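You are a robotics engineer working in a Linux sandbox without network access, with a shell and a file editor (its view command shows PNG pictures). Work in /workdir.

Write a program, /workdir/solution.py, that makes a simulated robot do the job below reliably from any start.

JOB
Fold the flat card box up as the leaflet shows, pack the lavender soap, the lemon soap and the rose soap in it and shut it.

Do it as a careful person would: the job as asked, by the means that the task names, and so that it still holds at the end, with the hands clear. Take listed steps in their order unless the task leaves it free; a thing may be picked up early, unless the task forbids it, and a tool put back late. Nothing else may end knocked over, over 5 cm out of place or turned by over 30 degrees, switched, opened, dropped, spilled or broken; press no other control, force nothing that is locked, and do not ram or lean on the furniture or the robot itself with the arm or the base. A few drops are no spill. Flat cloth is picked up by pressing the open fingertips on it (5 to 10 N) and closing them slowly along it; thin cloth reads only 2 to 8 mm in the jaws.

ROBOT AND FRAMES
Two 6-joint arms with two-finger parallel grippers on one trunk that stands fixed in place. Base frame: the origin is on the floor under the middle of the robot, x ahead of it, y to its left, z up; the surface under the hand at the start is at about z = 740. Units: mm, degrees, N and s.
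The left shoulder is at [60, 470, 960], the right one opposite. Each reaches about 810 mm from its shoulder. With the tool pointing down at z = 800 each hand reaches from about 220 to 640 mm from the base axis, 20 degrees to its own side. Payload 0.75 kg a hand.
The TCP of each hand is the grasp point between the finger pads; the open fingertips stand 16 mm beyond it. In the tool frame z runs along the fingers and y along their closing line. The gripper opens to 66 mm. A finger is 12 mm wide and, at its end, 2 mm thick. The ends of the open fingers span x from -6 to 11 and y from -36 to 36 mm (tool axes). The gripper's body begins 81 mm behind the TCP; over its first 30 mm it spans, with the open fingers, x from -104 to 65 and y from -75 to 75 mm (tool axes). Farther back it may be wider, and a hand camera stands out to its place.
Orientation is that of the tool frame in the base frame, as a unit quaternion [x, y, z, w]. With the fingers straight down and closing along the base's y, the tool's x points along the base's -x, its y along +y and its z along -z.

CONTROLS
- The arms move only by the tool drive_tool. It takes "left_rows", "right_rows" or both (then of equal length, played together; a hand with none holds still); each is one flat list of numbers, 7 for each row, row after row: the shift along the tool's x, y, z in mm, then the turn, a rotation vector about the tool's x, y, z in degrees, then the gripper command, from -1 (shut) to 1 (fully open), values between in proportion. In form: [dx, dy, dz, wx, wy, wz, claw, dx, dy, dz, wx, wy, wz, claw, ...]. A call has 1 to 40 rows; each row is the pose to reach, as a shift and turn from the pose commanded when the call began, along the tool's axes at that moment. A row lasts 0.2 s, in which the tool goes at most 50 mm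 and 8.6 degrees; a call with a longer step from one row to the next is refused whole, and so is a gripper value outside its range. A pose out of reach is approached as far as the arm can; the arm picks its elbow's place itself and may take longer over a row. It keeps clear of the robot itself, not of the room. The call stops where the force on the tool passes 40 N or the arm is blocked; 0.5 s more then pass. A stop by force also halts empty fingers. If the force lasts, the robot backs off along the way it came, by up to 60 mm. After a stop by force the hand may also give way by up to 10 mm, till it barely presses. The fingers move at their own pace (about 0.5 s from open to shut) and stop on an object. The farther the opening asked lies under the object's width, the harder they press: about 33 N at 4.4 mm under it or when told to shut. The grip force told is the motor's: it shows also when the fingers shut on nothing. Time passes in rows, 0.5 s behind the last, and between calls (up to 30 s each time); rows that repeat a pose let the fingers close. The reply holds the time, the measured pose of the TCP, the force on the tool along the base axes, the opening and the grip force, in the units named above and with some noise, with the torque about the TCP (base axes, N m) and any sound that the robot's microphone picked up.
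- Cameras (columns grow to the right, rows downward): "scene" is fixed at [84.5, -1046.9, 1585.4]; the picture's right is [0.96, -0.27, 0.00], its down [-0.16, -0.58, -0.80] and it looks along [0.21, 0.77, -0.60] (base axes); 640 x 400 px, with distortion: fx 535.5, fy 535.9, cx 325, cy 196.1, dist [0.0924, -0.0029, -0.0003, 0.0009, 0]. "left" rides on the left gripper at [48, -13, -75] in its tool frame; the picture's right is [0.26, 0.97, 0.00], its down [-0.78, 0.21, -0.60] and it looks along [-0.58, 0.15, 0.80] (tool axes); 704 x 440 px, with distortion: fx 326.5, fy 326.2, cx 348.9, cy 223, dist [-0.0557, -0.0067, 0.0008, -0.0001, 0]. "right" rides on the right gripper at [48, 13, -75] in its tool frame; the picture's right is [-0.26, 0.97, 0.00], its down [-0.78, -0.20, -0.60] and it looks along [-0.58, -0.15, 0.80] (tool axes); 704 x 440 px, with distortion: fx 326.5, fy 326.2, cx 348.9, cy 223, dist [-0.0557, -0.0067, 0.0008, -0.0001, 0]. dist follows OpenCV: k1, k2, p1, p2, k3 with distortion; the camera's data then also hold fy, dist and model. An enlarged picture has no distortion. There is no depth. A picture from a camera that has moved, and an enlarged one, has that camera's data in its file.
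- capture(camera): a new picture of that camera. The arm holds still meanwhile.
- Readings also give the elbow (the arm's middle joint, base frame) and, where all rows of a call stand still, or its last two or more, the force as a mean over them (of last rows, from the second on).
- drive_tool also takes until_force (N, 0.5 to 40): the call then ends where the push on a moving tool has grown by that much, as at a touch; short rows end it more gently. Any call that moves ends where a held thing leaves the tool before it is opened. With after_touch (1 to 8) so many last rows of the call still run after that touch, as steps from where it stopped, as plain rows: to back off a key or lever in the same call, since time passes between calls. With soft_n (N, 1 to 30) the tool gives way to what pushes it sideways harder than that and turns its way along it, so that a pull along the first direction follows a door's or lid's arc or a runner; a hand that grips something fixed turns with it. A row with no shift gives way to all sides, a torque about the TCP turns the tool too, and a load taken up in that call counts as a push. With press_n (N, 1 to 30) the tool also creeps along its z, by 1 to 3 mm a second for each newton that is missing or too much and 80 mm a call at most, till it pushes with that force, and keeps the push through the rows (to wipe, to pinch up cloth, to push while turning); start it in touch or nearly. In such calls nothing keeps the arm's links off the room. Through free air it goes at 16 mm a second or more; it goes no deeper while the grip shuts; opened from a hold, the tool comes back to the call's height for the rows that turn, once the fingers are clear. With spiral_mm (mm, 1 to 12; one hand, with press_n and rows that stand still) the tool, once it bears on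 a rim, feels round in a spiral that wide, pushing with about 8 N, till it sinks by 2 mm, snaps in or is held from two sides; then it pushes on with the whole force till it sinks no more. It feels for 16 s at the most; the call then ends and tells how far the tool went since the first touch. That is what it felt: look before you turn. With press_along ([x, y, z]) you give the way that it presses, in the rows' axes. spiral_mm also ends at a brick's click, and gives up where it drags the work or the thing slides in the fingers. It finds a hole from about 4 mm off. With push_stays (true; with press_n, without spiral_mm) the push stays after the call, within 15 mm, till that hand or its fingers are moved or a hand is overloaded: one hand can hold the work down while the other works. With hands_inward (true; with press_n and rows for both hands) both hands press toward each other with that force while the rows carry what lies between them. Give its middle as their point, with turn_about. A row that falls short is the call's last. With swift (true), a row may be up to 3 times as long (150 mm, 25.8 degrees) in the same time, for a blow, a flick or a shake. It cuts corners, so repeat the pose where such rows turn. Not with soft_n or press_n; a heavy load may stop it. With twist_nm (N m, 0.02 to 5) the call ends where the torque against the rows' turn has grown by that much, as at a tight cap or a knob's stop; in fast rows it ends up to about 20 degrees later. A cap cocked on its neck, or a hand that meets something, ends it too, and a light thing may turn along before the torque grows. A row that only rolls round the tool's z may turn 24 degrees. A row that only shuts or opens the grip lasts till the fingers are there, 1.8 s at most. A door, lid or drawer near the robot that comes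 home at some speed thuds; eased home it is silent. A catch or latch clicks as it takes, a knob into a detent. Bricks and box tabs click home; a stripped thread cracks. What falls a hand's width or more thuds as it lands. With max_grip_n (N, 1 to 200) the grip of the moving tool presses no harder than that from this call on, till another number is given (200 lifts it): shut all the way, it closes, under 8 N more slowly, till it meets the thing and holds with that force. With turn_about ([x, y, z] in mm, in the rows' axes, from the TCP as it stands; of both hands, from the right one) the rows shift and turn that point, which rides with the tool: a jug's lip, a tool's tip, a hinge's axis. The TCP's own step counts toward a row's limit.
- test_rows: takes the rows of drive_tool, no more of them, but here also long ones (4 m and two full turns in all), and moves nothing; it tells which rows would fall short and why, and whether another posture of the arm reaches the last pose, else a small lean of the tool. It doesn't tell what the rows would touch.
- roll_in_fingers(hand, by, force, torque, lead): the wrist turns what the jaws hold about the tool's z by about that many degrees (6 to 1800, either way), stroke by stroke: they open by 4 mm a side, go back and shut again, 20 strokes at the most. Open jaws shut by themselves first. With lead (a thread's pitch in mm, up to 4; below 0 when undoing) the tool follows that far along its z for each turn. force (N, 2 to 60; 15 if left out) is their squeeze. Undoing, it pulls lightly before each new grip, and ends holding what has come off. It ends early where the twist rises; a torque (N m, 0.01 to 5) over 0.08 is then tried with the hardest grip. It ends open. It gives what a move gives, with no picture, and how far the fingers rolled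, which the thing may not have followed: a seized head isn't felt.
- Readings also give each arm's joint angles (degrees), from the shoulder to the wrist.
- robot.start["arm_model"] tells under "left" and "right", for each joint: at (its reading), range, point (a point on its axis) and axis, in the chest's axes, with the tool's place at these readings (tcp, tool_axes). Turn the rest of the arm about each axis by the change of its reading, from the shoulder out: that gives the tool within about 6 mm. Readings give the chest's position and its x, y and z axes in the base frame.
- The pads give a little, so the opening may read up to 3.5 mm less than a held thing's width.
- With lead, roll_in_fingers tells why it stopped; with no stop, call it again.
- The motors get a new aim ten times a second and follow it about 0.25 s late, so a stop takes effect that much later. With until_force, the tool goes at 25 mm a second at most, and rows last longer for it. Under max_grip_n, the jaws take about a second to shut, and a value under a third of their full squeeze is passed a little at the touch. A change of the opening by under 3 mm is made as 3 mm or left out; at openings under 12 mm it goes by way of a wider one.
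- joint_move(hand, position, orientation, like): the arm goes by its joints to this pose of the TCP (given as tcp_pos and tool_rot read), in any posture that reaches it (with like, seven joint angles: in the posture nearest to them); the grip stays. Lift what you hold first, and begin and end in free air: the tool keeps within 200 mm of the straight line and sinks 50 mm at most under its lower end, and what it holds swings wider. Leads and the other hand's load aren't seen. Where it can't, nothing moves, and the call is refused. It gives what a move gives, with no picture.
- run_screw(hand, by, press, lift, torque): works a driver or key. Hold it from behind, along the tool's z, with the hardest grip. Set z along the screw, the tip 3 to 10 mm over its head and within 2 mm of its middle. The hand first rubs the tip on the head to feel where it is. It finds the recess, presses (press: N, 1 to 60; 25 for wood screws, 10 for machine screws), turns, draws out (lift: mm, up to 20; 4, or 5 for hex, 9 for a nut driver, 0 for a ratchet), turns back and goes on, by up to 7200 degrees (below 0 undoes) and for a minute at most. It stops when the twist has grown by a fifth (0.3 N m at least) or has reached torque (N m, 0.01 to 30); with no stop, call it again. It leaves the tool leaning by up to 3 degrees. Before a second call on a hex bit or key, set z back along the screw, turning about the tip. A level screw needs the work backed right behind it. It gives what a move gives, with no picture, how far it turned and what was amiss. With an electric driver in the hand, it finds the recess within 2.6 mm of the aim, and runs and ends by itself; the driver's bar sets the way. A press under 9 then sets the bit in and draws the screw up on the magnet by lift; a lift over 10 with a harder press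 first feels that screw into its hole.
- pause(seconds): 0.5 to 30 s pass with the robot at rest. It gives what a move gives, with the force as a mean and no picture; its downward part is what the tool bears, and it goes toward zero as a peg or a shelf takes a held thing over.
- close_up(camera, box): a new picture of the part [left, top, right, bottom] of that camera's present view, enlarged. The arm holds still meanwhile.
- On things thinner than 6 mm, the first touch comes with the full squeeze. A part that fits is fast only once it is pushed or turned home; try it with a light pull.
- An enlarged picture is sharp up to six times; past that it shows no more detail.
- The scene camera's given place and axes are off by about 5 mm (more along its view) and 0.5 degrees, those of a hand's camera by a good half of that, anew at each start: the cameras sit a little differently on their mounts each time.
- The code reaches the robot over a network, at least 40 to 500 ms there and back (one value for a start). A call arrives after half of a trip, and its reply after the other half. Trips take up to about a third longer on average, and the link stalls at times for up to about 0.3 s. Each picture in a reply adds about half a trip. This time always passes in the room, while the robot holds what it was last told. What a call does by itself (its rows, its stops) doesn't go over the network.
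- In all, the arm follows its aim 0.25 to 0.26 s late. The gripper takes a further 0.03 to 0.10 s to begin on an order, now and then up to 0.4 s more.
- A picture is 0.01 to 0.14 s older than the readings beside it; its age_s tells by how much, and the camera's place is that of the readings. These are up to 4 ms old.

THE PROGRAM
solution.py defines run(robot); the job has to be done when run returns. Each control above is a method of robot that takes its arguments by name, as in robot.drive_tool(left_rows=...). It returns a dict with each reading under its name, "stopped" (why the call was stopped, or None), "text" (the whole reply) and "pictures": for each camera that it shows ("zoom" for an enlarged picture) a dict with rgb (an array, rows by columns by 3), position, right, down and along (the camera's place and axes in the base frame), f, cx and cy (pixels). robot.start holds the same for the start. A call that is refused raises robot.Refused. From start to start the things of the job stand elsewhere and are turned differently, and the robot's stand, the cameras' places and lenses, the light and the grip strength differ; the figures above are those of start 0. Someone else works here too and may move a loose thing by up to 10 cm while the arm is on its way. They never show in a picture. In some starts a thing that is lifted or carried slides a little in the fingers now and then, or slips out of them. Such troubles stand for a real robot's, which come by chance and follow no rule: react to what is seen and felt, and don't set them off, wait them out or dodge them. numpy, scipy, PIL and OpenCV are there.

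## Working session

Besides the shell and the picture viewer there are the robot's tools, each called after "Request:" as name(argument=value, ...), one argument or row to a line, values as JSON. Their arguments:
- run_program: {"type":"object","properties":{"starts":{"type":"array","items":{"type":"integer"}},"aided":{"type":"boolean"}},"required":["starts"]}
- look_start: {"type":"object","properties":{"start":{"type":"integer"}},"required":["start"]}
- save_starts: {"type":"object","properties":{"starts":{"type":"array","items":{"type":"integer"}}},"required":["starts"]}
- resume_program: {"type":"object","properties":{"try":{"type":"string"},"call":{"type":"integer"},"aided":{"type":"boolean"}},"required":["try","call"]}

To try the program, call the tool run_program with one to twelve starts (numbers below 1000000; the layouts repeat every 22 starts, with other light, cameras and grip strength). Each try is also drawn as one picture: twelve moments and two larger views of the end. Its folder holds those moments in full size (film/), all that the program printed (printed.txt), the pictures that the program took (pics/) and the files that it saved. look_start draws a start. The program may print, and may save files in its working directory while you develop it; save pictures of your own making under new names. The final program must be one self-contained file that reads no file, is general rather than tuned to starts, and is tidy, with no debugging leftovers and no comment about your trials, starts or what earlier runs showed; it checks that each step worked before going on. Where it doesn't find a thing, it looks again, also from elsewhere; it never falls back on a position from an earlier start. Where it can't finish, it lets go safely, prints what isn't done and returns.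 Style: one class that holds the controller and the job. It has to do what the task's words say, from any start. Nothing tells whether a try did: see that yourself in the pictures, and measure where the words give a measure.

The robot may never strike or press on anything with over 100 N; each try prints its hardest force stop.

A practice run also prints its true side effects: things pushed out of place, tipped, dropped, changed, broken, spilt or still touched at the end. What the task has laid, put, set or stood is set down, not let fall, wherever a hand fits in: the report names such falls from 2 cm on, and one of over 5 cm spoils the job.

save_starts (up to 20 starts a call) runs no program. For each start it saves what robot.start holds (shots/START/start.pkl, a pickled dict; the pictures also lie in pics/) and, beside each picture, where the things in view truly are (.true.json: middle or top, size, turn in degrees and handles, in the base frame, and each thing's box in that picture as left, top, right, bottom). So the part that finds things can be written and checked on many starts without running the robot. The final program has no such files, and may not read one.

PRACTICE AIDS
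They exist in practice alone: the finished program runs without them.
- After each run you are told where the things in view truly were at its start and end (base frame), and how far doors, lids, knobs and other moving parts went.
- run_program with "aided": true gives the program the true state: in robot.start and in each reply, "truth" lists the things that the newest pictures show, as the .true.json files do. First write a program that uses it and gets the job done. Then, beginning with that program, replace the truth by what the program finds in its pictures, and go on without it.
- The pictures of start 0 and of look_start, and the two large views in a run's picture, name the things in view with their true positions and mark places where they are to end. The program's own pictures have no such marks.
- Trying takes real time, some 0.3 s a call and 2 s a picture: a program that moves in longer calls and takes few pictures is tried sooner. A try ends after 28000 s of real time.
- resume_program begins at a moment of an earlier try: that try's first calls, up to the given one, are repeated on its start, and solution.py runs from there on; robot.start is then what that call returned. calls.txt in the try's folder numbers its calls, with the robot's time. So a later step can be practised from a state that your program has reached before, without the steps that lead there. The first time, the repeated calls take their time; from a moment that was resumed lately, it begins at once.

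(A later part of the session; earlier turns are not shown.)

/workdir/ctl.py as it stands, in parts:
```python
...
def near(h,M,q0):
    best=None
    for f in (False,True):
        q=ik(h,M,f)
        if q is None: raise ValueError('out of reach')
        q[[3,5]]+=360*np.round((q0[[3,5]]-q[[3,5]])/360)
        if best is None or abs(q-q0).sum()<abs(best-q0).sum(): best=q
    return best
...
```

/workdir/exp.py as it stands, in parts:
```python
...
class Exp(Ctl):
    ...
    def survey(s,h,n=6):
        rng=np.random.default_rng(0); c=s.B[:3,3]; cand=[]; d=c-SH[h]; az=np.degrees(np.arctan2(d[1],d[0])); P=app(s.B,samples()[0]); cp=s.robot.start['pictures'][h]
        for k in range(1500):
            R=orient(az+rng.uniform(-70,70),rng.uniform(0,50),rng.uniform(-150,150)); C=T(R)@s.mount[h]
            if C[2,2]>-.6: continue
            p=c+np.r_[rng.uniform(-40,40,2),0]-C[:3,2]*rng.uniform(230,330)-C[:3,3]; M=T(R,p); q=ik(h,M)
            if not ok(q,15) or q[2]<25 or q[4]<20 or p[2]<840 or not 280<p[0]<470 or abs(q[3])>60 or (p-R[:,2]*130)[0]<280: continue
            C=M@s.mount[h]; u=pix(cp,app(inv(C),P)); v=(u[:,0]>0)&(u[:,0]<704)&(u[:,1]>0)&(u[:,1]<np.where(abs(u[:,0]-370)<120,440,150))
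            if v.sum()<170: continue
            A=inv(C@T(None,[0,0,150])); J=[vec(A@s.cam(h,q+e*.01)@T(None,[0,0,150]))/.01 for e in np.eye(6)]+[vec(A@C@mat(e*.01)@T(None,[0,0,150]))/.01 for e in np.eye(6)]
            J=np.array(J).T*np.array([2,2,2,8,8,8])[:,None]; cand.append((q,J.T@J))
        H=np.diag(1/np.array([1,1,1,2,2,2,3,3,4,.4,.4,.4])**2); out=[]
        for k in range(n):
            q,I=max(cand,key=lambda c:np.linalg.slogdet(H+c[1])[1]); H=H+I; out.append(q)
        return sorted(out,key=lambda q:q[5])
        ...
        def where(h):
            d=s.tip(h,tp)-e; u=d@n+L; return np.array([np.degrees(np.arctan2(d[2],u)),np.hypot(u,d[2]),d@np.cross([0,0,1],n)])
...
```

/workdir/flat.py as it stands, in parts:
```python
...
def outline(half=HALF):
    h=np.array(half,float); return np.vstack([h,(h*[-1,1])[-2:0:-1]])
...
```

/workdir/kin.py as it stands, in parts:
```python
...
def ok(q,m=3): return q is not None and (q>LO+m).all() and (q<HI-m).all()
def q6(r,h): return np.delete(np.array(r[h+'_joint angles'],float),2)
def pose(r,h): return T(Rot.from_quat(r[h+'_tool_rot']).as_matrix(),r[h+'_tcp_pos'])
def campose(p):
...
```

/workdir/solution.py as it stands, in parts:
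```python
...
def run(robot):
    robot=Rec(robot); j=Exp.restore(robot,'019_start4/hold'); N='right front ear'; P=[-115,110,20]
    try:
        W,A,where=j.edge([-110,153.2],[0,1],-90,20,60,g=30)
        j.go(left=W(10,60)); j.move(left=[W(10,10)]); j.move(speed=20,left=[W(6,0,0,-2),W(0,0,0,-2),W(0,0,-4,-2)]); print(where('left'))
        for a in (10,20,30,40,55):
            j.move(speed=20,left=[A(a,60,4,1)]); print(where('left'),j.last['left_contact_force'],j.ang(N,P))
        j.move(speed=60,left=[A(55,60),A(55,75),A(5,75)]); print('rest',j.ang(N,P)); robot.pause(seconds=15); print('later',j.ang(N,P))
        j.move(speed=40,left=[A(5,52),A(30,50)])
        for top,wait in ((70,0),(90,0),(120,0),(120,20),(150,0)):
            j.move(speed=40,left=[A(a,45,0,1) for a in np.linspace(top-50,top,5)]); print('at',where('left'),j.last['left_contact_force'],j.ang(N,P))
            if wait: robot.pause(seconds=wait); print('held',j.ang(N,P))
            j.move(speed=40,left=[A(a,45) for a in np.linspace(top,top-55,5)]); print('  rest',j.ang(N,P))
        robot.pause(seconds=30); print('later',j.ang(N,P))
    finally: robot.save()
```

```bash
mkdir -p /workdir/src && cd /workdir/src && cat > 1_geo.py <<'EOF'
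"""Folds a flat card box as its leaflet shows, packs three soaps in it and shuts it.

Poses are 4 x 4 matrices in mm, angles are in degrees. The box's own frame lies under the middle
of its floor, with y toward the front wall and z up.
"""
import heapq
from collections import namedtuple
from itertools import product

import cv2
import numpy as np
from scipy.ndimage import distance_transform_edt, map_coordinates
from scipy.optimize import least_squares
from scipy.spatial.transform import Rotation


def rotation(axis, degrees):
    c, s = np.cos(np.radians(degrees)), np.sin(np.radians(degrees))
    i, j = (axis + 1) % 3, (axis + 2) % 3
    m = np.zeros(np.shape(degrees) + (4, 4))
    m[..., 3, 3] = m[..., axis, axis] = 1
    m[..., i, i] = m[..., j, j] = c
    m[..., j, i], m[..., i, j] = s, -s
    return m


def rx(degrees):
    return rotation(0, degrees)


def ry(degrees):
    return rotation(1, degrees)


def rz(degrees):
    return rotation(2, degrees)


def shift(x, y, z):
    m = np.eye(4)
    m[:3, 3] = x, y, z
    return m


inv = np.linalg.inv


def apply(pose, points):
    return np.asarray(points, float) @ np.swapaxes(pose[..., :3, :3], -1, -2) + (
        pose[..., None, :3, 3] if np.ndim(points) > 1 else pose[..., :3, 3])


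def unit(v):
    return v / (np.linalg.norm(v, axis=-1, keepdims=True) + 1e-9)


def to_vector(pose):
    """A pose as shift and rotation vector."""
    return np.r_[pose[:3, 3], Rotation.from_matrix(pose[:3, :3]).as_rotvec(degrees=True)]


def to_pose(vector):
    pose = shift(*vector[:3])
    pose[:3, :3] = cv2.Rodrigues(np.radians(vector[3:6]))[0]
    return pose


def blend(a, b, t):
    return a @ to_pose(t * to_vector(inv(a) @ b))


def heading(v):
    return np.degrees(np.arctan2(v[..., 1], v[..., 0]))


def pointing(azimuth, tilt, roll):
    """The tool's orientation when it points down, tilted toward an azimuth."""
    return rz(azimuth) @ ry(180 - tilt) @ rz(roll)


# The arms.
HANDS = ('left', 'right')
OTHER = {'left': 'right', 'right': 'left'}
SIGN = {'left': -1, 'right': 1}
SHOULDER = {'left': np.array([60, 470, 960.]), 'right': np.array([60, -470, 960.])}
UPPER_ARM, FOREARM, WRIST = (59.55, 0, 300), 300, 199.7
JOINT_MIN = np.array([-175, -104, 2, -175, -105, -175.])
JOINT_MAX = np.array([175, 70, 178, 175, 126, 175.])
JOINT_FRICTION = np.array([.23, .75, .55, .2, .2, .4])      # degrees by which a joint trails
JOINT_STIFFNESS = np.array([1.33, 4.3, 3.7, 1.05, 1.25, .5])  # N m per degree
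PLATE_FRONT, PLATE_BOTTOM, PLATE_TOP = 170, 793, 833        # the plate that carries the arms
TIP = np.array([2.5, 0, 16.])                               # between the fingertips, tool frame
OPEN = 66.

# Spheres (x, y, z, radius) that fill a finger and the rest of a hand, in the tool frame.
FINGER = np.array([(2.5, 1.5, 12, 4), (-.5, 3.5, 5, 4.5), (5.5, 3.5, 5, 4.5), (-3, 6, -5, 6), (7, 6, -5, 6),
                   (-6, 9, -16, 8), (9, 9, -16, 8), (-10, 12, -28, 10), (12, 12, -28, 10),
                   (-14, 15, -42, 12), (15, 15, -42, 12), (-17, 16, -58, 13), (17, 16, -58, 13)])
PALM = np.array([(x, y, -90, 18) for x in (-7, 7) for y in (-61, -37, -12, 12, 37, 61)]
                + [(55, -13, -86, 18), (55, 13, -86, 18), (32, 0, -103, 22), (-92, 0, -118, 35),
                   (-52, 0, -122, 24), (-4, -14, -115, 33), (-4, 14, -115, 33)])
CUFF = np.array([(0, 0, z, 38) for z in (-152, -180, -205)])

# The card: each panel with its parent, its hinge's middle, the heading from the hinge to the
# panel's far edge, and its outline, all as they lie in the flat blank.
CARD = 3.
Panel = namedtuple('Panel', 'parent hinge heading outline')


def both_halves(half):
    return half + [(-x, y) for x, y in reversed(half)]


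def mirrored_pair(name, parent, hinge, head, outline):
    return {name + end: Panel(parent and parent.replace('*', end), (s * hinge[0], hinge[1]),
                              90 + s * (head - 90), [(s * x, y) for x, y in outline[::s]])
            for end, s in (('+', 1), ('-', -1))}


PANELS = {
    'floor': Panel(None, (0, 0), 0, both_halves([(91.5, -96.5), (91.5, 96.5)])),
    **mirrored_pair('side', 'floor', (91.5, 0), 0, [(91.5, -93), (139.2, -93), (139.2, 93), (91.5, 93)]),
    **mirrored_pair('front ear', 'side*', (115, 93), 90,
                    [(94.3, 93), (137.3, 93), (137.3, 133.3), (127.2, 153.2), (94.3, 153.2)]),
    **mirrored_pair('back ear', 'side*', (115, -93.5), -90,
                    [(94.3, -148), (127.3, -148), (137.3, -128), (137.3, -93), (94.3, -93)]),
    'front wall': Panel('floor', (0, 96.5), 90, both_halves([(92.5, 96.5), (92.5, 144.5)])),
    'wall top': Panel('front wall', (0, 144.5), 90, both_halves([(88.7, 144.5), (88.5, 151.5)])),
    'inner wall': Panel('wall top', (0, 151.5), 90, both_halves([(88.4, 151.5), (85.9, 197.3)])),
    'back wall': Panel('floor', (0, -96.5), -90, both_halves([(91.3, -145), (91.3, -96.5)])),
    'lid': Panel('back wall', (0, -145), -90, both_halves([(87.5, -327), (87.5, -145)])),
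    **mirrored_pair('wing', 'lid', (87.3, -240), 0,
                    [(87.5, -319.8), (126.7, -304.8), (126.7, -194.5), (121.8, -184), (116.1, -174),
                     (110, -165), (103, -157.2), (95, -151.9), (87.5, -150.3)]),
    'flap': Panel('lid', (0, -327), -90, both_halves([(70.3, -366.6), (81.5, -327)])),
}
NAMES = list(PANELS)
# A hinge's frame has x toward the panel's far edge and y along the crease.
HINGE = {n: shift(*p.hinge, CARD / 2) @ rz(p.heading) for n, p in PANELS.items()}
LOCAL = {n: apply(inv(HINGE[n]), [(x, y, CARD / 2) for x, y in p.outline]) for n, p in PANELS.items()}
LENGTH = {n: LOCAL[n][:, 0].max() for n in NAMES}
EXTENT = np.array([[LOCAL[n].min(0), LOCAL[n].max(0)] for n in NAMES])
LINK = {n: inv(HINGE[p.parent]) @ HINGE[n] for n, p in PANELS.items() if p.parent}

# A waypoint: the tool's pose, the opening, and the force that the fingertips are to exert.
Way = namedtuple('Way', 'pose gap force', defaults=[(0., 0., 0.)])


class Trouble(Exception):
    """A step could not be made as planned."""


EOF
cat > 2_ctl.py <<'EOF'
class BoxPacker:
    """The controller of the two arms and the job."""

    def __init__(self, robot):
        self.robot = robot
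        self.joints = {}                                    # as read
        self.read(robot.start)
        self.offset = {h: np.zeros(6) for h in HANDS}       # true joint angles less those read
        self.mount0 = {h: inv(self.fk(h, self.joints[h])) @ self.camera_pose(robot.start['pictures'][h])
                       for h in HANDS}
        self.mount = dict(self.mount0)
        self.aim = dict(self.joints)                        # where the joints are wanted
        self.commanded = {h: self.fk(h, self.joints[h]) for h in HANDS}
        self.slip = {h: np.zeros(6) for h in HANDS}         # which way each joint moved last
        self.gap = {h: OPEN for h in HANDS}
        self.force = {h: np.zeros(3) for h in HANDS}
        self.holder = None                                  # the hand that holds the card down
        self.box = None
        self.angles = dict.fromkeys(NAMES, 0.)
        self.room = self.tall = None
        self.solids = []

    # ------------------------------------------------------------------ kinematics

    @staticmethod
    def links(hand, q):
        """The frames of the six joints and of the tool."""
        s = SIGN[hand]
        frames = [shift(*SHOULDER[hand]) @ rz(s * q[..., 0])]
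        for step in (ry(q[..., 1]), shift(*UPPER_ARM) @ ry(q[..., 2]), shift(0, 0, FOREARM) @ rz(s * q[..., 3]),
                     ry(q[..., 4]), rz(s * q[..., 5]), shift(0, 0, WRIST)):
            frames.append(frames[-1] @ step)
        return frames

    def fk(self, hand, q):
        return self.links(hand, q)[-1]

    @staticmethod
    def ik(hand, pose):
        """Joint angles with the elbow up and the wrist bent down; NaN where out of reach."""
        s, upper = SIGN[hand], np.linalg.norm(UPPER_ARM)
        wrist = pose[..., :3, 3] - pose[..., :3, 2] * WRIST - SHOULDER[hand]
        cos = ((wrist ** 2).sum(-1) - upper ** 2 - FOREARM ** 2) / (2 * upper * FOREARM)
        bend = np.arccos(np.where(abs(cos) <= 1, cos, np.nan))
        crank = np.arctan2(UPPER_ARM[0], UPPER_ARM[2])
        q2 = np.degrees(np.arctan2(np.hypot(wrist[..., 0], wrist[..., 1]), wrist[..., 2]) - crank
                        - np.arctan2(FOREARM * np.sin(bend), upper + FOREARM * np.cos(bend)))
        q3 = np.degrees(bend + crank)
        w = ry(-q2 - q3) @ rz(-heading(wrist)) @ pose
        return np.stack([s * heading(wrist), q2, q3, s * heading(w[..., :2, 2]),
                         np.degrees(np.arccos(np.clip(w[..., 2, 2], -1, 1))),
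                         s * heading(w[..., 2, :2] * [-1, 1])], -1)

    def yielding(self, hand, q, force):
        """How far the soft joints give under a force that the fingertips exert."""
        frames, s = self.links(hand, q), SIGN[hand]
        axes = np.stack([k * f[..., :3, i] for f, i, k in zip(frames, (2, 1, 1, 2, 1, 2), (s, 1, 1, s, 1, s))], -2)
        arms = apply(frames[-1], TIP)[..., None, :] - np.stack([f[..., :3, 3] for f in frames[:6]], -2)
        return (np.cross(axes, arms) * np.asarray(force)[..., None, :]).sum(-1) / 1000 / JOINT_STIFFNESS

    @staticmethod
    def sag(q):
        return np.array([0, -.43 - np.sin(np.radians(q[1] + 11.2)), -.55, 0, 0, 0])

    def tool(self, hand):
        """Where the tool truly is."""
        return self.fk(hand, self.joints[hand] + self.offset[hand])

    def wanted(self, hand):
        return self.aim[hand] + self.offset[hand]

    # ------------------------------------------------------------------ driving the arms

    def read(self, reply):
        self.reply = reply
        for hand in HANDS:
            coarse = np.delete(np.array(reply[hand + '_joint angles'], float), 2)
            pose = shift(*reply[hand + '_tcp_pos'])
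            pose[:3, :3] = Rotation.from_quat(reply[hand + '_tool_rot']).as_matrix()
            fine = self.ik(hand, pose)
            self.joints[hand] = fine if abs(fine - coarse).max() < 1 else coarse

    def settle(self, hand, q):
        """Commands true joint angles outright, so that the commanded pose is known again."""
        q = q - self.offset[hand]
        pose = self.fk(hand, q + self.sag(q))
        self.read(self.robot.joint_move(hand=hand, position=list(pose[:3, 3]), like=list(np.insert(q, 2, 0)),
                                        orientation=list(Rotation.from_matrix(pose[:3, :3]).as_quat())))
        self.commanded[hand], self.aim[hand], self.force[hand] = pose, q, np.zeros(3)
        self.slip[hand] = np.clip((q - self.joints[hand]) / JOINT_FRICTION, -1, 1)

    def move(self, paths, speed=60., turn=30., **options):
        """Moves each hand in straight lines through its waypoints, all hands in step."""
        now = {h: Way(self.fk(h, self.wanted(h)), self.gap[h], self.force[h]) for h in paths}
        rows = []
        for k in range(max(map(len, paths.values()))):
            goal = {h: path[min(k, len(path) - 1)] for h, path in paths.items()}
            steps = 1
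            for h in paths:
                d = to_vector(inv(now[h].pose) @ goal[h].pose)
                steps = max(steps, 5 * np.linalg.norm(d[:3]) / speed, 5 * np.linalg.norm(d[3:]) / turn,
                            abs(goal[h].gap - now[h].gap) / 20,
                            np.linalg.norm(np.subtract(goal[h].force, now[h].force)) / 2.5)
            for t in np.linspace(0, 1, int(np.ceil(steps - .01)) + 1)[1:]:
                rows.append({h: (self.ik(h, blend(now[h].pose, goal[h].pose, t)),
                                 now[h].gap + t * (goal[h].gap - now[h].gap),
                                 now[h].force + t * np.subtract(goal[h].force, now[h].force)) for h in paths})
            now = goal
        self.play(rows, **options)

    def play(self, rows, **options):
        """Drives through rows of (true joint angles, opening, force), making up for sag, friction and give."""
        hands = list(rows[0])
        if not all(((q > JOINT_MIN) & (q < JOINT_MAX)).all() for row in rows for q, _, _ in row.values()):
            raise Trouble('a move is out of reach')
        last, poses = dict(self.commanded), []
        for row in rows:
            new = {}
            for h, (true, self.gap[h], self.force[h]) in row.items():
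                q = true - self.offset[h]
                self.slip[h] = np.clip(self.slip[h] + (q - self.aim[h]) / .08, -1, 1)
                self.aim[h] = q
                new[h] = self.fk(h, q + self.sag(q) + JOINT_FRICTION * self.slip[h]
                                 + self.yielding(h, true, self.force[h]))
            d = np.array([to_vector(inv(last[h]) @ new[h]) for h in hands])
            parts = int(max(np.linalg.norm(d[:, :3], axis=1).max() / 48, np.linalg.norm(d[:, 3:], axis=1).max() / 8.3))
            poses += [{h: (blend(last[h], new[h], t), self.gap[h]) for h in hands}
                      for t in np.linspace(0, 1, parts + 2)[1:]]
            last = new
        for first in range(0, len(poses), 40):
            batch = poses[first:first + 40]
            flat = {h + '_rows': [round(float(v), 4) for row in batch for v in
                                  (*to_vector(inv(self.commanded[h]) @ row[h][0]),
                                   np.clip(2 * row[h][1] / OPEN - 1, -1, 1))] for h in hands}
            self.read(self.robot.drive_tool(**flat, **options))
            self.commanded.update({h: batch[-1][h][0] for h in hands})
            short = [v for k, v in self.reply.items() if 'out of reach' in k]
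            if self.reply['stopped'] or short:
                for h in hands:
                    self.aim[h], self.force[h] = self.joints[h], np.zeros(3)
                    self.commanded[h] = self.fk(h, self.joints[h])
                raise Trouble(self.reply['stopped'] or short[0])

    # ------------------------------------------------------------------ keeping clear

    def panel_frames(self, box=None, **angles):
        """Each panel's frame: its hinge's frame, turned with the panel."""
        angles = {**self.angles, **angles}
        frames = {'floor': (self.box if box is None else box) @ HINGE['floor']}
        for name in NAMES[1:]:
            frames[name] = frames[PANELS[name].parent] @ LINK[name] @ ry(-angles[name])
        return frames

    def spheres(self, hand, q, gap):
        """Centres and radii of spheres that fill an arm: fingers, palm, then the links."""
        frames = self.links(hand, q)
        fingers = np.stack([FINGER, FINGER * [1, -1, 1, 1]], 1).reshape(-1, 4)
        own = np.vstack([fingers, PALM, CUFF])
        spread = np.zeros((len(own), 3))
        spread[:len(fingers), 1] = np.sign(fingers[:, 1]) / 2
        centres = apply(frames[-1], own[:, :3] + spread * np.asarray(gap)[..., None, None])
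        forearm = apply(frames[2], [(0, 0, z) for z in range(0, FOREARM, 45)])
        return np.concatenate([centres, forearm], -2), np.r_[own[:, 3], np.full(forearm.shape[-2], 36)]

    def clearance(self, hand, q, gap, panels=None, tips=0):
        """How far an arm keeps from the robot's plate, the table, things on it and the given panels.

        So many spheres at the fingers' ends are left out, since they are meant to touch."""
        centres, radii = self.spheres(hand, q, OPEN)
        out = np.stack([centres[..., 0] - PLATE_FRONT, np.maximum(centres[..., 2] - PLATE_TOP,
                                                                  PLATE_BOTTOM - centres[..., 2])])
        room = np.linalg.norm(np.maximum(out, 0), axis=0) + np.minimum(out.max(0), 0) - 6
        room = np.minimum(room, np.linalg.norm(centres - np.clip(
            centres, SHOULDER[hand] - [0, 0, 130], SHOULDER[hand]), axis=-1) - 90)
        centres, radii = self.spheres(hand, q, gap)
        height = centres[..., 2] - self.box[2, 3]
        room[..., tips:] = np.minimum(room, height)[..., tips:]
        if self.tall is not None:
            room = np.minimum(room, self.lookup(self.tall, centres) + np.clip(height - 60, 0, 400) / 4)
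        for pose, half in self.solids:
            room = np.minimum(room, np.linalg.norm(np.maximum(abs(apply(inv(pose), centres)) - half, 0), axis=-1))
        for name, frame in (panels or {}).items():
            local, (low, high) = apply(inv(frame), centres[..., tips:, :]), EXTENT[NAMES.index(name)]
            room[..., tips:] = np.minimum(room[..., tips:], np.linalg.norm(
                local - np.clip(local, low, high), axis=-1) - CARD / 2)
        return (room - radii).min(-1)

    def apart(self, hand, q, gap, other_q, other_gap, links_only=False):
        """How far two arms keep from each other."""
        (a, radii), (b, _) = self.spheres(hand, q, gap), self.spheres(OTHER[hand], other_q, other_gap)
        square = (a ** 2).sum(-1)[..., None] + (b ** 2).sum(-1)[..., None, :] - 2 * a @ np.swapaxes(b, -1, -2)
        room = np.sqrt(np.maximum(square, 0)) - radii - radii[:, None]
        if links_only:
            grip = 2 * len(FINGER) + len(PALM)
            room[..., :grip, :grip] = np.inf
        return room.min((-1, -2))

    @staticmethod
    def ease(q):
        """How far joint angles keep from their limits and from awkward postures, scaled to compare with mm."""
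        low, high = np.array([-120, -90, 26, -140, 14, -172]), np.array([120, 68, 172, 140, 122, 172])
        return np.nan_to_num((np.minimum(q - low, high - q) * [2, 4, 1.5, 1, 1.2, 2]).min(-1), nan=-99)

    def travel(self, hand, way):
        """Takes a free hand to a waypoint by a path in joint space that touches nothing."""
        other, panels = OTHER[hand], self.panel_frames()
        start, goal = self.wanted(hand), self.ik(hand, way.pose)

        def room(q, gap):
            return np.minimum(self.clearance(hand, q, gap, panels),
                              self.apart(hand, q, gap, self.wanted(other), self.gap[other]))

        if self.gap[hand] != way.gap and room(start, way.gap) < min(12, room(start, self.gap[hand]) - 1):
            gap = self.gap[hand]
        else:
            gap = way.gap
        ends = room(np.array([start, goal]), gap) - 3
        random = np.random.default_rng(0)
        nodes = [start, goal, self.ik(hand, self.park_pose(hand))]
        for q, rise in product((start, goal), (50, 110, 200)):
            nodes.append(self.ik(hand, shift(0, 0, rise) @ self.fk(hand, q)))
        nodes = np.array(nodes)
        nodes = np.vstack([nodes, nodes[random.integers(len(nodes), size=120)]
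                           + random.normal(size=(120, 6)) * [15, 15, 15, 15, 15, 50]])
        usable = (self.ease(nodes) > 0) & (room(nodes, gap) > 20)
        usable[:2] = True
        nodes = nodes[usable]

        def free(a, b):
            q = np.linspace(nodes[a], nodes[b], int(abs(nodes[a] - nodes[b]).max() / 2) + 3)
            middles = self.fk(hand, q)[:, :3, 3]
            needed = np.min([end + np.linalg.norm(middles - self.fk(hand, nodes[i])[:3, 3], axis=1) / 8
                             for i, end in enumerate(ends)], axis=0)
            return (room(q, gap) > np.minimum(needed, 20)).all()

        def length(a, b):
            return np.linalg.norm((nodes[a] - nodes[b]) * [2, 2, 1.5, 1, 1, 1]) + 10

        queue, seen = [(0., 0., [0])], set()
        while queue:
            _, cost, path = heapq.heappop(queue)
            if path[-1] in seen or len(path) > 1 and not free(*path[-2:]):
                continue
            if path[-1] == 1:
                break
            seen.add(path[-1])
            for n in set(range(len(nodes))) - seen:
                more = cost + length(path[-1], n)
                heapq.heappush(queue, (more + length(n, 1), more, path + [n]))
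        else:
            raise Trouble(f'the {hand} hand finds no free path')
        rows = []
        for a, b in zip(nodes[path], nodes[path[1:]]):
            poses = self.fk(hand, np.linspace(a, b, 11))
            d = np.array([to_vector(step) for step in inv(poses[:-1]) @ poses[1:]])
            steps = max(np.linalg.norm(d[:, :3], axis=1).max() / 4.2, np.linalg.norm(d[:, 3:], axis=1).max() / .75)
            rows += [*np.linspace(a, b, int(steps) + 2)[1:], b]
        self.play([{hand: (q, gap, np.zeros(3))} for q in rows] + [{hand: (goal, way.gap, np.zeros(3))}])

    @staticmethod
    def park_pose(hand):
        return shift(340, -440 * SIGN[hand], 1060) @ pointing(10 * SIGN[hand], 0, 0)

    def park(self, *hands):
        for hand in hands:
            if abs(self.wanted(hand) - self.ik(hand, self.park_pose(hand))).max() > 1:
                self.travel(hand, Way(self.park_pose(hand), self.gap[hand]))

    # A map of the table: a value for each 5 mm square.
    CELL = 5.
    MAP_X, MAP_Y = np.arange(-100, 900, CELL), np.arange(-800, 800, CELL)

    def lookup(self, grid, points):
        index = [(points[..., 0] - self.MAP_X[0]) / self.CELL, (points[..., 1] - self.MAP_Y[0]) / self.CELL]
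        return map_coordinates(grid, np.nan_to_num(index), order=1, mode='nearest')

EOF
```

```text
(no output)
```

```bash
cd /workdir; ls; cat src/1_geo.py
```

```text
__pycache__
body.py
cal1.pkl
cal1.py
cal2.py
cal3.py
cal4.py
cal5.py
ctl.py
dev.py
exp.py
flat.py
kfit.py
kin.py
last.sh
pics
runs
shots
solution.py
src
start0
sumr.py
tools.py
v
"""Folds a flat card box as its leaflet shows, packs three soaps in it and shuts it.

Poses are 4 x 4 matrices in mm, angles are in degrees. The box's own frame lies under the middle
of its floor, with y toward the front wall and z up.
"""
import heapq
from collections import namedtuple
from itertools import product

import cv2
import numpy as np
from scipy.ndimage import distance_transform_edt, map_coordinates
from scipy.optimize import least_squares
from scipy.spatial.transform import Rotation


def rotation(axis, degrees):
    c, s = np.cos(np.radians(degrees)), np.sin(np.radians(degrees))
    i, j = (axis + 1) % 3, (axis + 2) % 3
    m = np.zeros(np.shape(degrees) + (4, 4))
    m[..., 3, 3] = m[..., axis, axis] = 1
    m[..., i, i] = m[..., j, j] = c
    m[..., j, i], m[..., i, j] = s, -s
    return m


def rx(degrees):
    return rotation(0, degrees)


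def ry(degrees):
    return rotation(1, degrees)


def rz(degrees):
    return rotation(2, degrees)


def shift(x, y, z):
    m = np.eye(4)
    m[:3, 3] = x, y, z
    return m


inv = np.linalg.inv


def apply(pose, points):
    return np.asarray(points, float) @ np.swapaxes(pose[..., :3, :3], -1, -2) + (
        pose[..., None, :3, 3] if np.ndim(points) > 1 else pose[..., :3, 3])


def unit(v):
    return v / (np.linalg.norm(v, axis=-1, keepdims=True) + 1e-9)


def to_vector(pose):
    """A pose as shift and rotation vector."""
    return np.r_[pose[:3, 3], Rotation.from_matrix(pose[:3, :3]).as_rotvec(degrees=True)]


def to_pose(vector):
    pose = shift(*vector[:3])
    pose[:3, :3] = cv2.Rodrigues(np.radians(vector[3:6]))[0]
    return pose


def blend(a, b, t):
    return a @ to_pose(t * to_vector(inv(a) @ b))


def heading(v):
    return np.degrees(np.arctan2(v[..., 1], v[..., 0]))


def pointing(azimuth, tilt, roll):
    """The tool's orientation when it points down, tilted toward an azimuth."""
    return rz(azimuth) @ ry(180 - tilt) @ rz(roll)


# The arms.
HANDS = ('left', 'right')
OTHER = {'left': 'right', 'right': 'left'}
SIGN = {'left': -1, 'right': 1}
SHOULDER = {'left': np.array([60, 470, 960.]), 'right': np.array([60, -470, 960.])}
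UPPER_ARM, FOREARM, WRIST = (59.55, 0, 300), 300, 199.7
JOINT_MIN = np.array([-175, -104, 2, -175, -105, -175.])
JOINT_MAX = np.array([175, 70, 178, 175, 126, 175.])
JOINT_FRICTION = np.array([.23, .75, .55, .2, .2, .4])      # degrees by which a joint trails
JOINT_STIFFNESS = np.array([1.33, 4.3, 3.7, 1.05, 1.25, .5])  # N m per degree
PLATE_FRONT, PLATE_BOTTOM, PLATE_TOP = 170, 793, 833        # the plate that carries the arms
TIP = np.array([2.5, 0, 16.])                               # between the fingertips, tool frame
OPEN = 66.

# Spheres (x, y, z, radius) that fill a finger and the rest of a hand, in the tool frame.
FINGER = np.array([(2.5, 1.5, 12, 4), (-.5, 3.5, 5, 4.5), (5.5, 3.5, 5, 4.5), (-3, 6, -5, 6), (7, 6, -5, 6),
                   (-6, 9, -16, 8), (9, 9, -16, 8), (-10, 12, -28, 10), (12, 12, -28, 10),
                   (-14, 15, -42, 12), (15, 15, -42, 12), (-17, 16, -58, 13), (17, 16, -58, 13)])
PALM = np.array([(x, y, -90, 18) for x in (-7, 7) for y in (-61, -37, -12, 12, 37, 61)]
                + [(55, -13, -86, 18), (55, 13, -86, 18), (32, 0, -103, 22), (-92, 0, -118, 35),
                   (-52, 0, -122, 24), (-4, -14, -115, 33), (-4, 14, -115, 33)])
CUFF = np.array([(0, 0, z, 38) for z in (-152, -180, -205)])

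# The card: each panel with its parent, its hinge's middle, the heading from the hinge to the
# panel's far edge, and its outline, all as they lie in the flat blank.
CARD = 3.
Panel = namedtuple('Panel', 'parent hinge heading outline')


def both_halves(half):
    return half + [(-x, y) for x, y in reversed(half)]


def mirrored_pair(name, parent, hinge, head, outline):
    return {name + end: Panel(parent and parent.replace('*', end), (s * hinge[0], hinge[1]),
                              90 + s * (head - 90), [(s * x, y) for x, y in outline[::s]])
            for end, s in (('+', 1), ('-', -1))}


PANELS = {
    'floor': Panel(None, (0, 0), 0, both_halves([(91.5, -96.5), (91.5, 96.5)])),
    **mirrored_pair('side', 'floor', (91.5, 0), 0, [(91.5, -93), (139.2, -93), (139.2, 93), (91.5, 93)]),
    **mirrored_pair('front ear', 'side*', (115, 93), 90,
                    [(94.3, 93), (137.3, 93), (137.3, 133.3), (127.2, 153.2), (94.3, 153.2)]),
    **mirrored_pair('back ear', 'side*', (115, -93.5), -90,
                    [(94.3, -148), (127.3, -148), (137.3, -128), (137.3, -93), (94.3, -93)]),
    'front wall': Panel('floor', (0, 96.5), 90, both_halves([(92.5, 96.5), (92.5, 144.5)])),
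    'wall top': Panel('front wall', (0, 144.5), 90, both_halves([(88.7, 144.5), (88.5, 151.5)])),
    'inner wall': Panel('wall top', (0, 151.5), 90, both_halves([(88.4, 151.5), (85.9, 197.3)])),
    'back wall': Panel('floor', (0, -96.5), -90, both_halves([(91.3, -145), (91.3, -96.5)])),
    'lid': Panel('back wall', (0, -145), -90, both_halves([(87.5, -327), (87.5, -145)])),
    **mirrored_pair('wing', 'lid', (87.3, -240), 0,
                    [(87.5, -319.8), (126.7, -304.8), (126.7, -194.5), (121.8, -184), (116.1, -174),
                     (110, -165), (103, -157.2), (95, -151.9), (87.5, -150.3)]),
    'flap': Panel('lid', (0, -327), -90, both_halves([(70.3, -366.6), (81.5, -327)])),
}
NAMES = list(PANELS)
# A hinge's frame has x toward the panel's far edge and y along the crease.
HINGE = {n: shift(*p.hinge, CARD / 2) @ rz(p.heading) for n, p in PANELS.items()}
LOCAL = {n: apply(inv(HINGE[n]), [(x, y, CARD / 2) for x, y in p.outline]) for n, p in PANELS.items()}
LENGTH = {n: LOCAL[n][:, 0].max() for n in NAMES}
EXTENT = np.array([[LOCAL[n].min(0), LOCAL[n].max(0)] for n in NAMES])
LINK = {n: inv(HINGE[p.parent]) @ HINGE[n] for n, p in PANELS.items() if p.parent}

# A waypoint: the tool's pose, the opening, and the force that the fingertips are to exert.
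Way = namedtuple('Way', 'pose gap force', defaults=[(0., 0., 0.)])


class Trouble(Exception):
    """A step could not be made as planned."""
```

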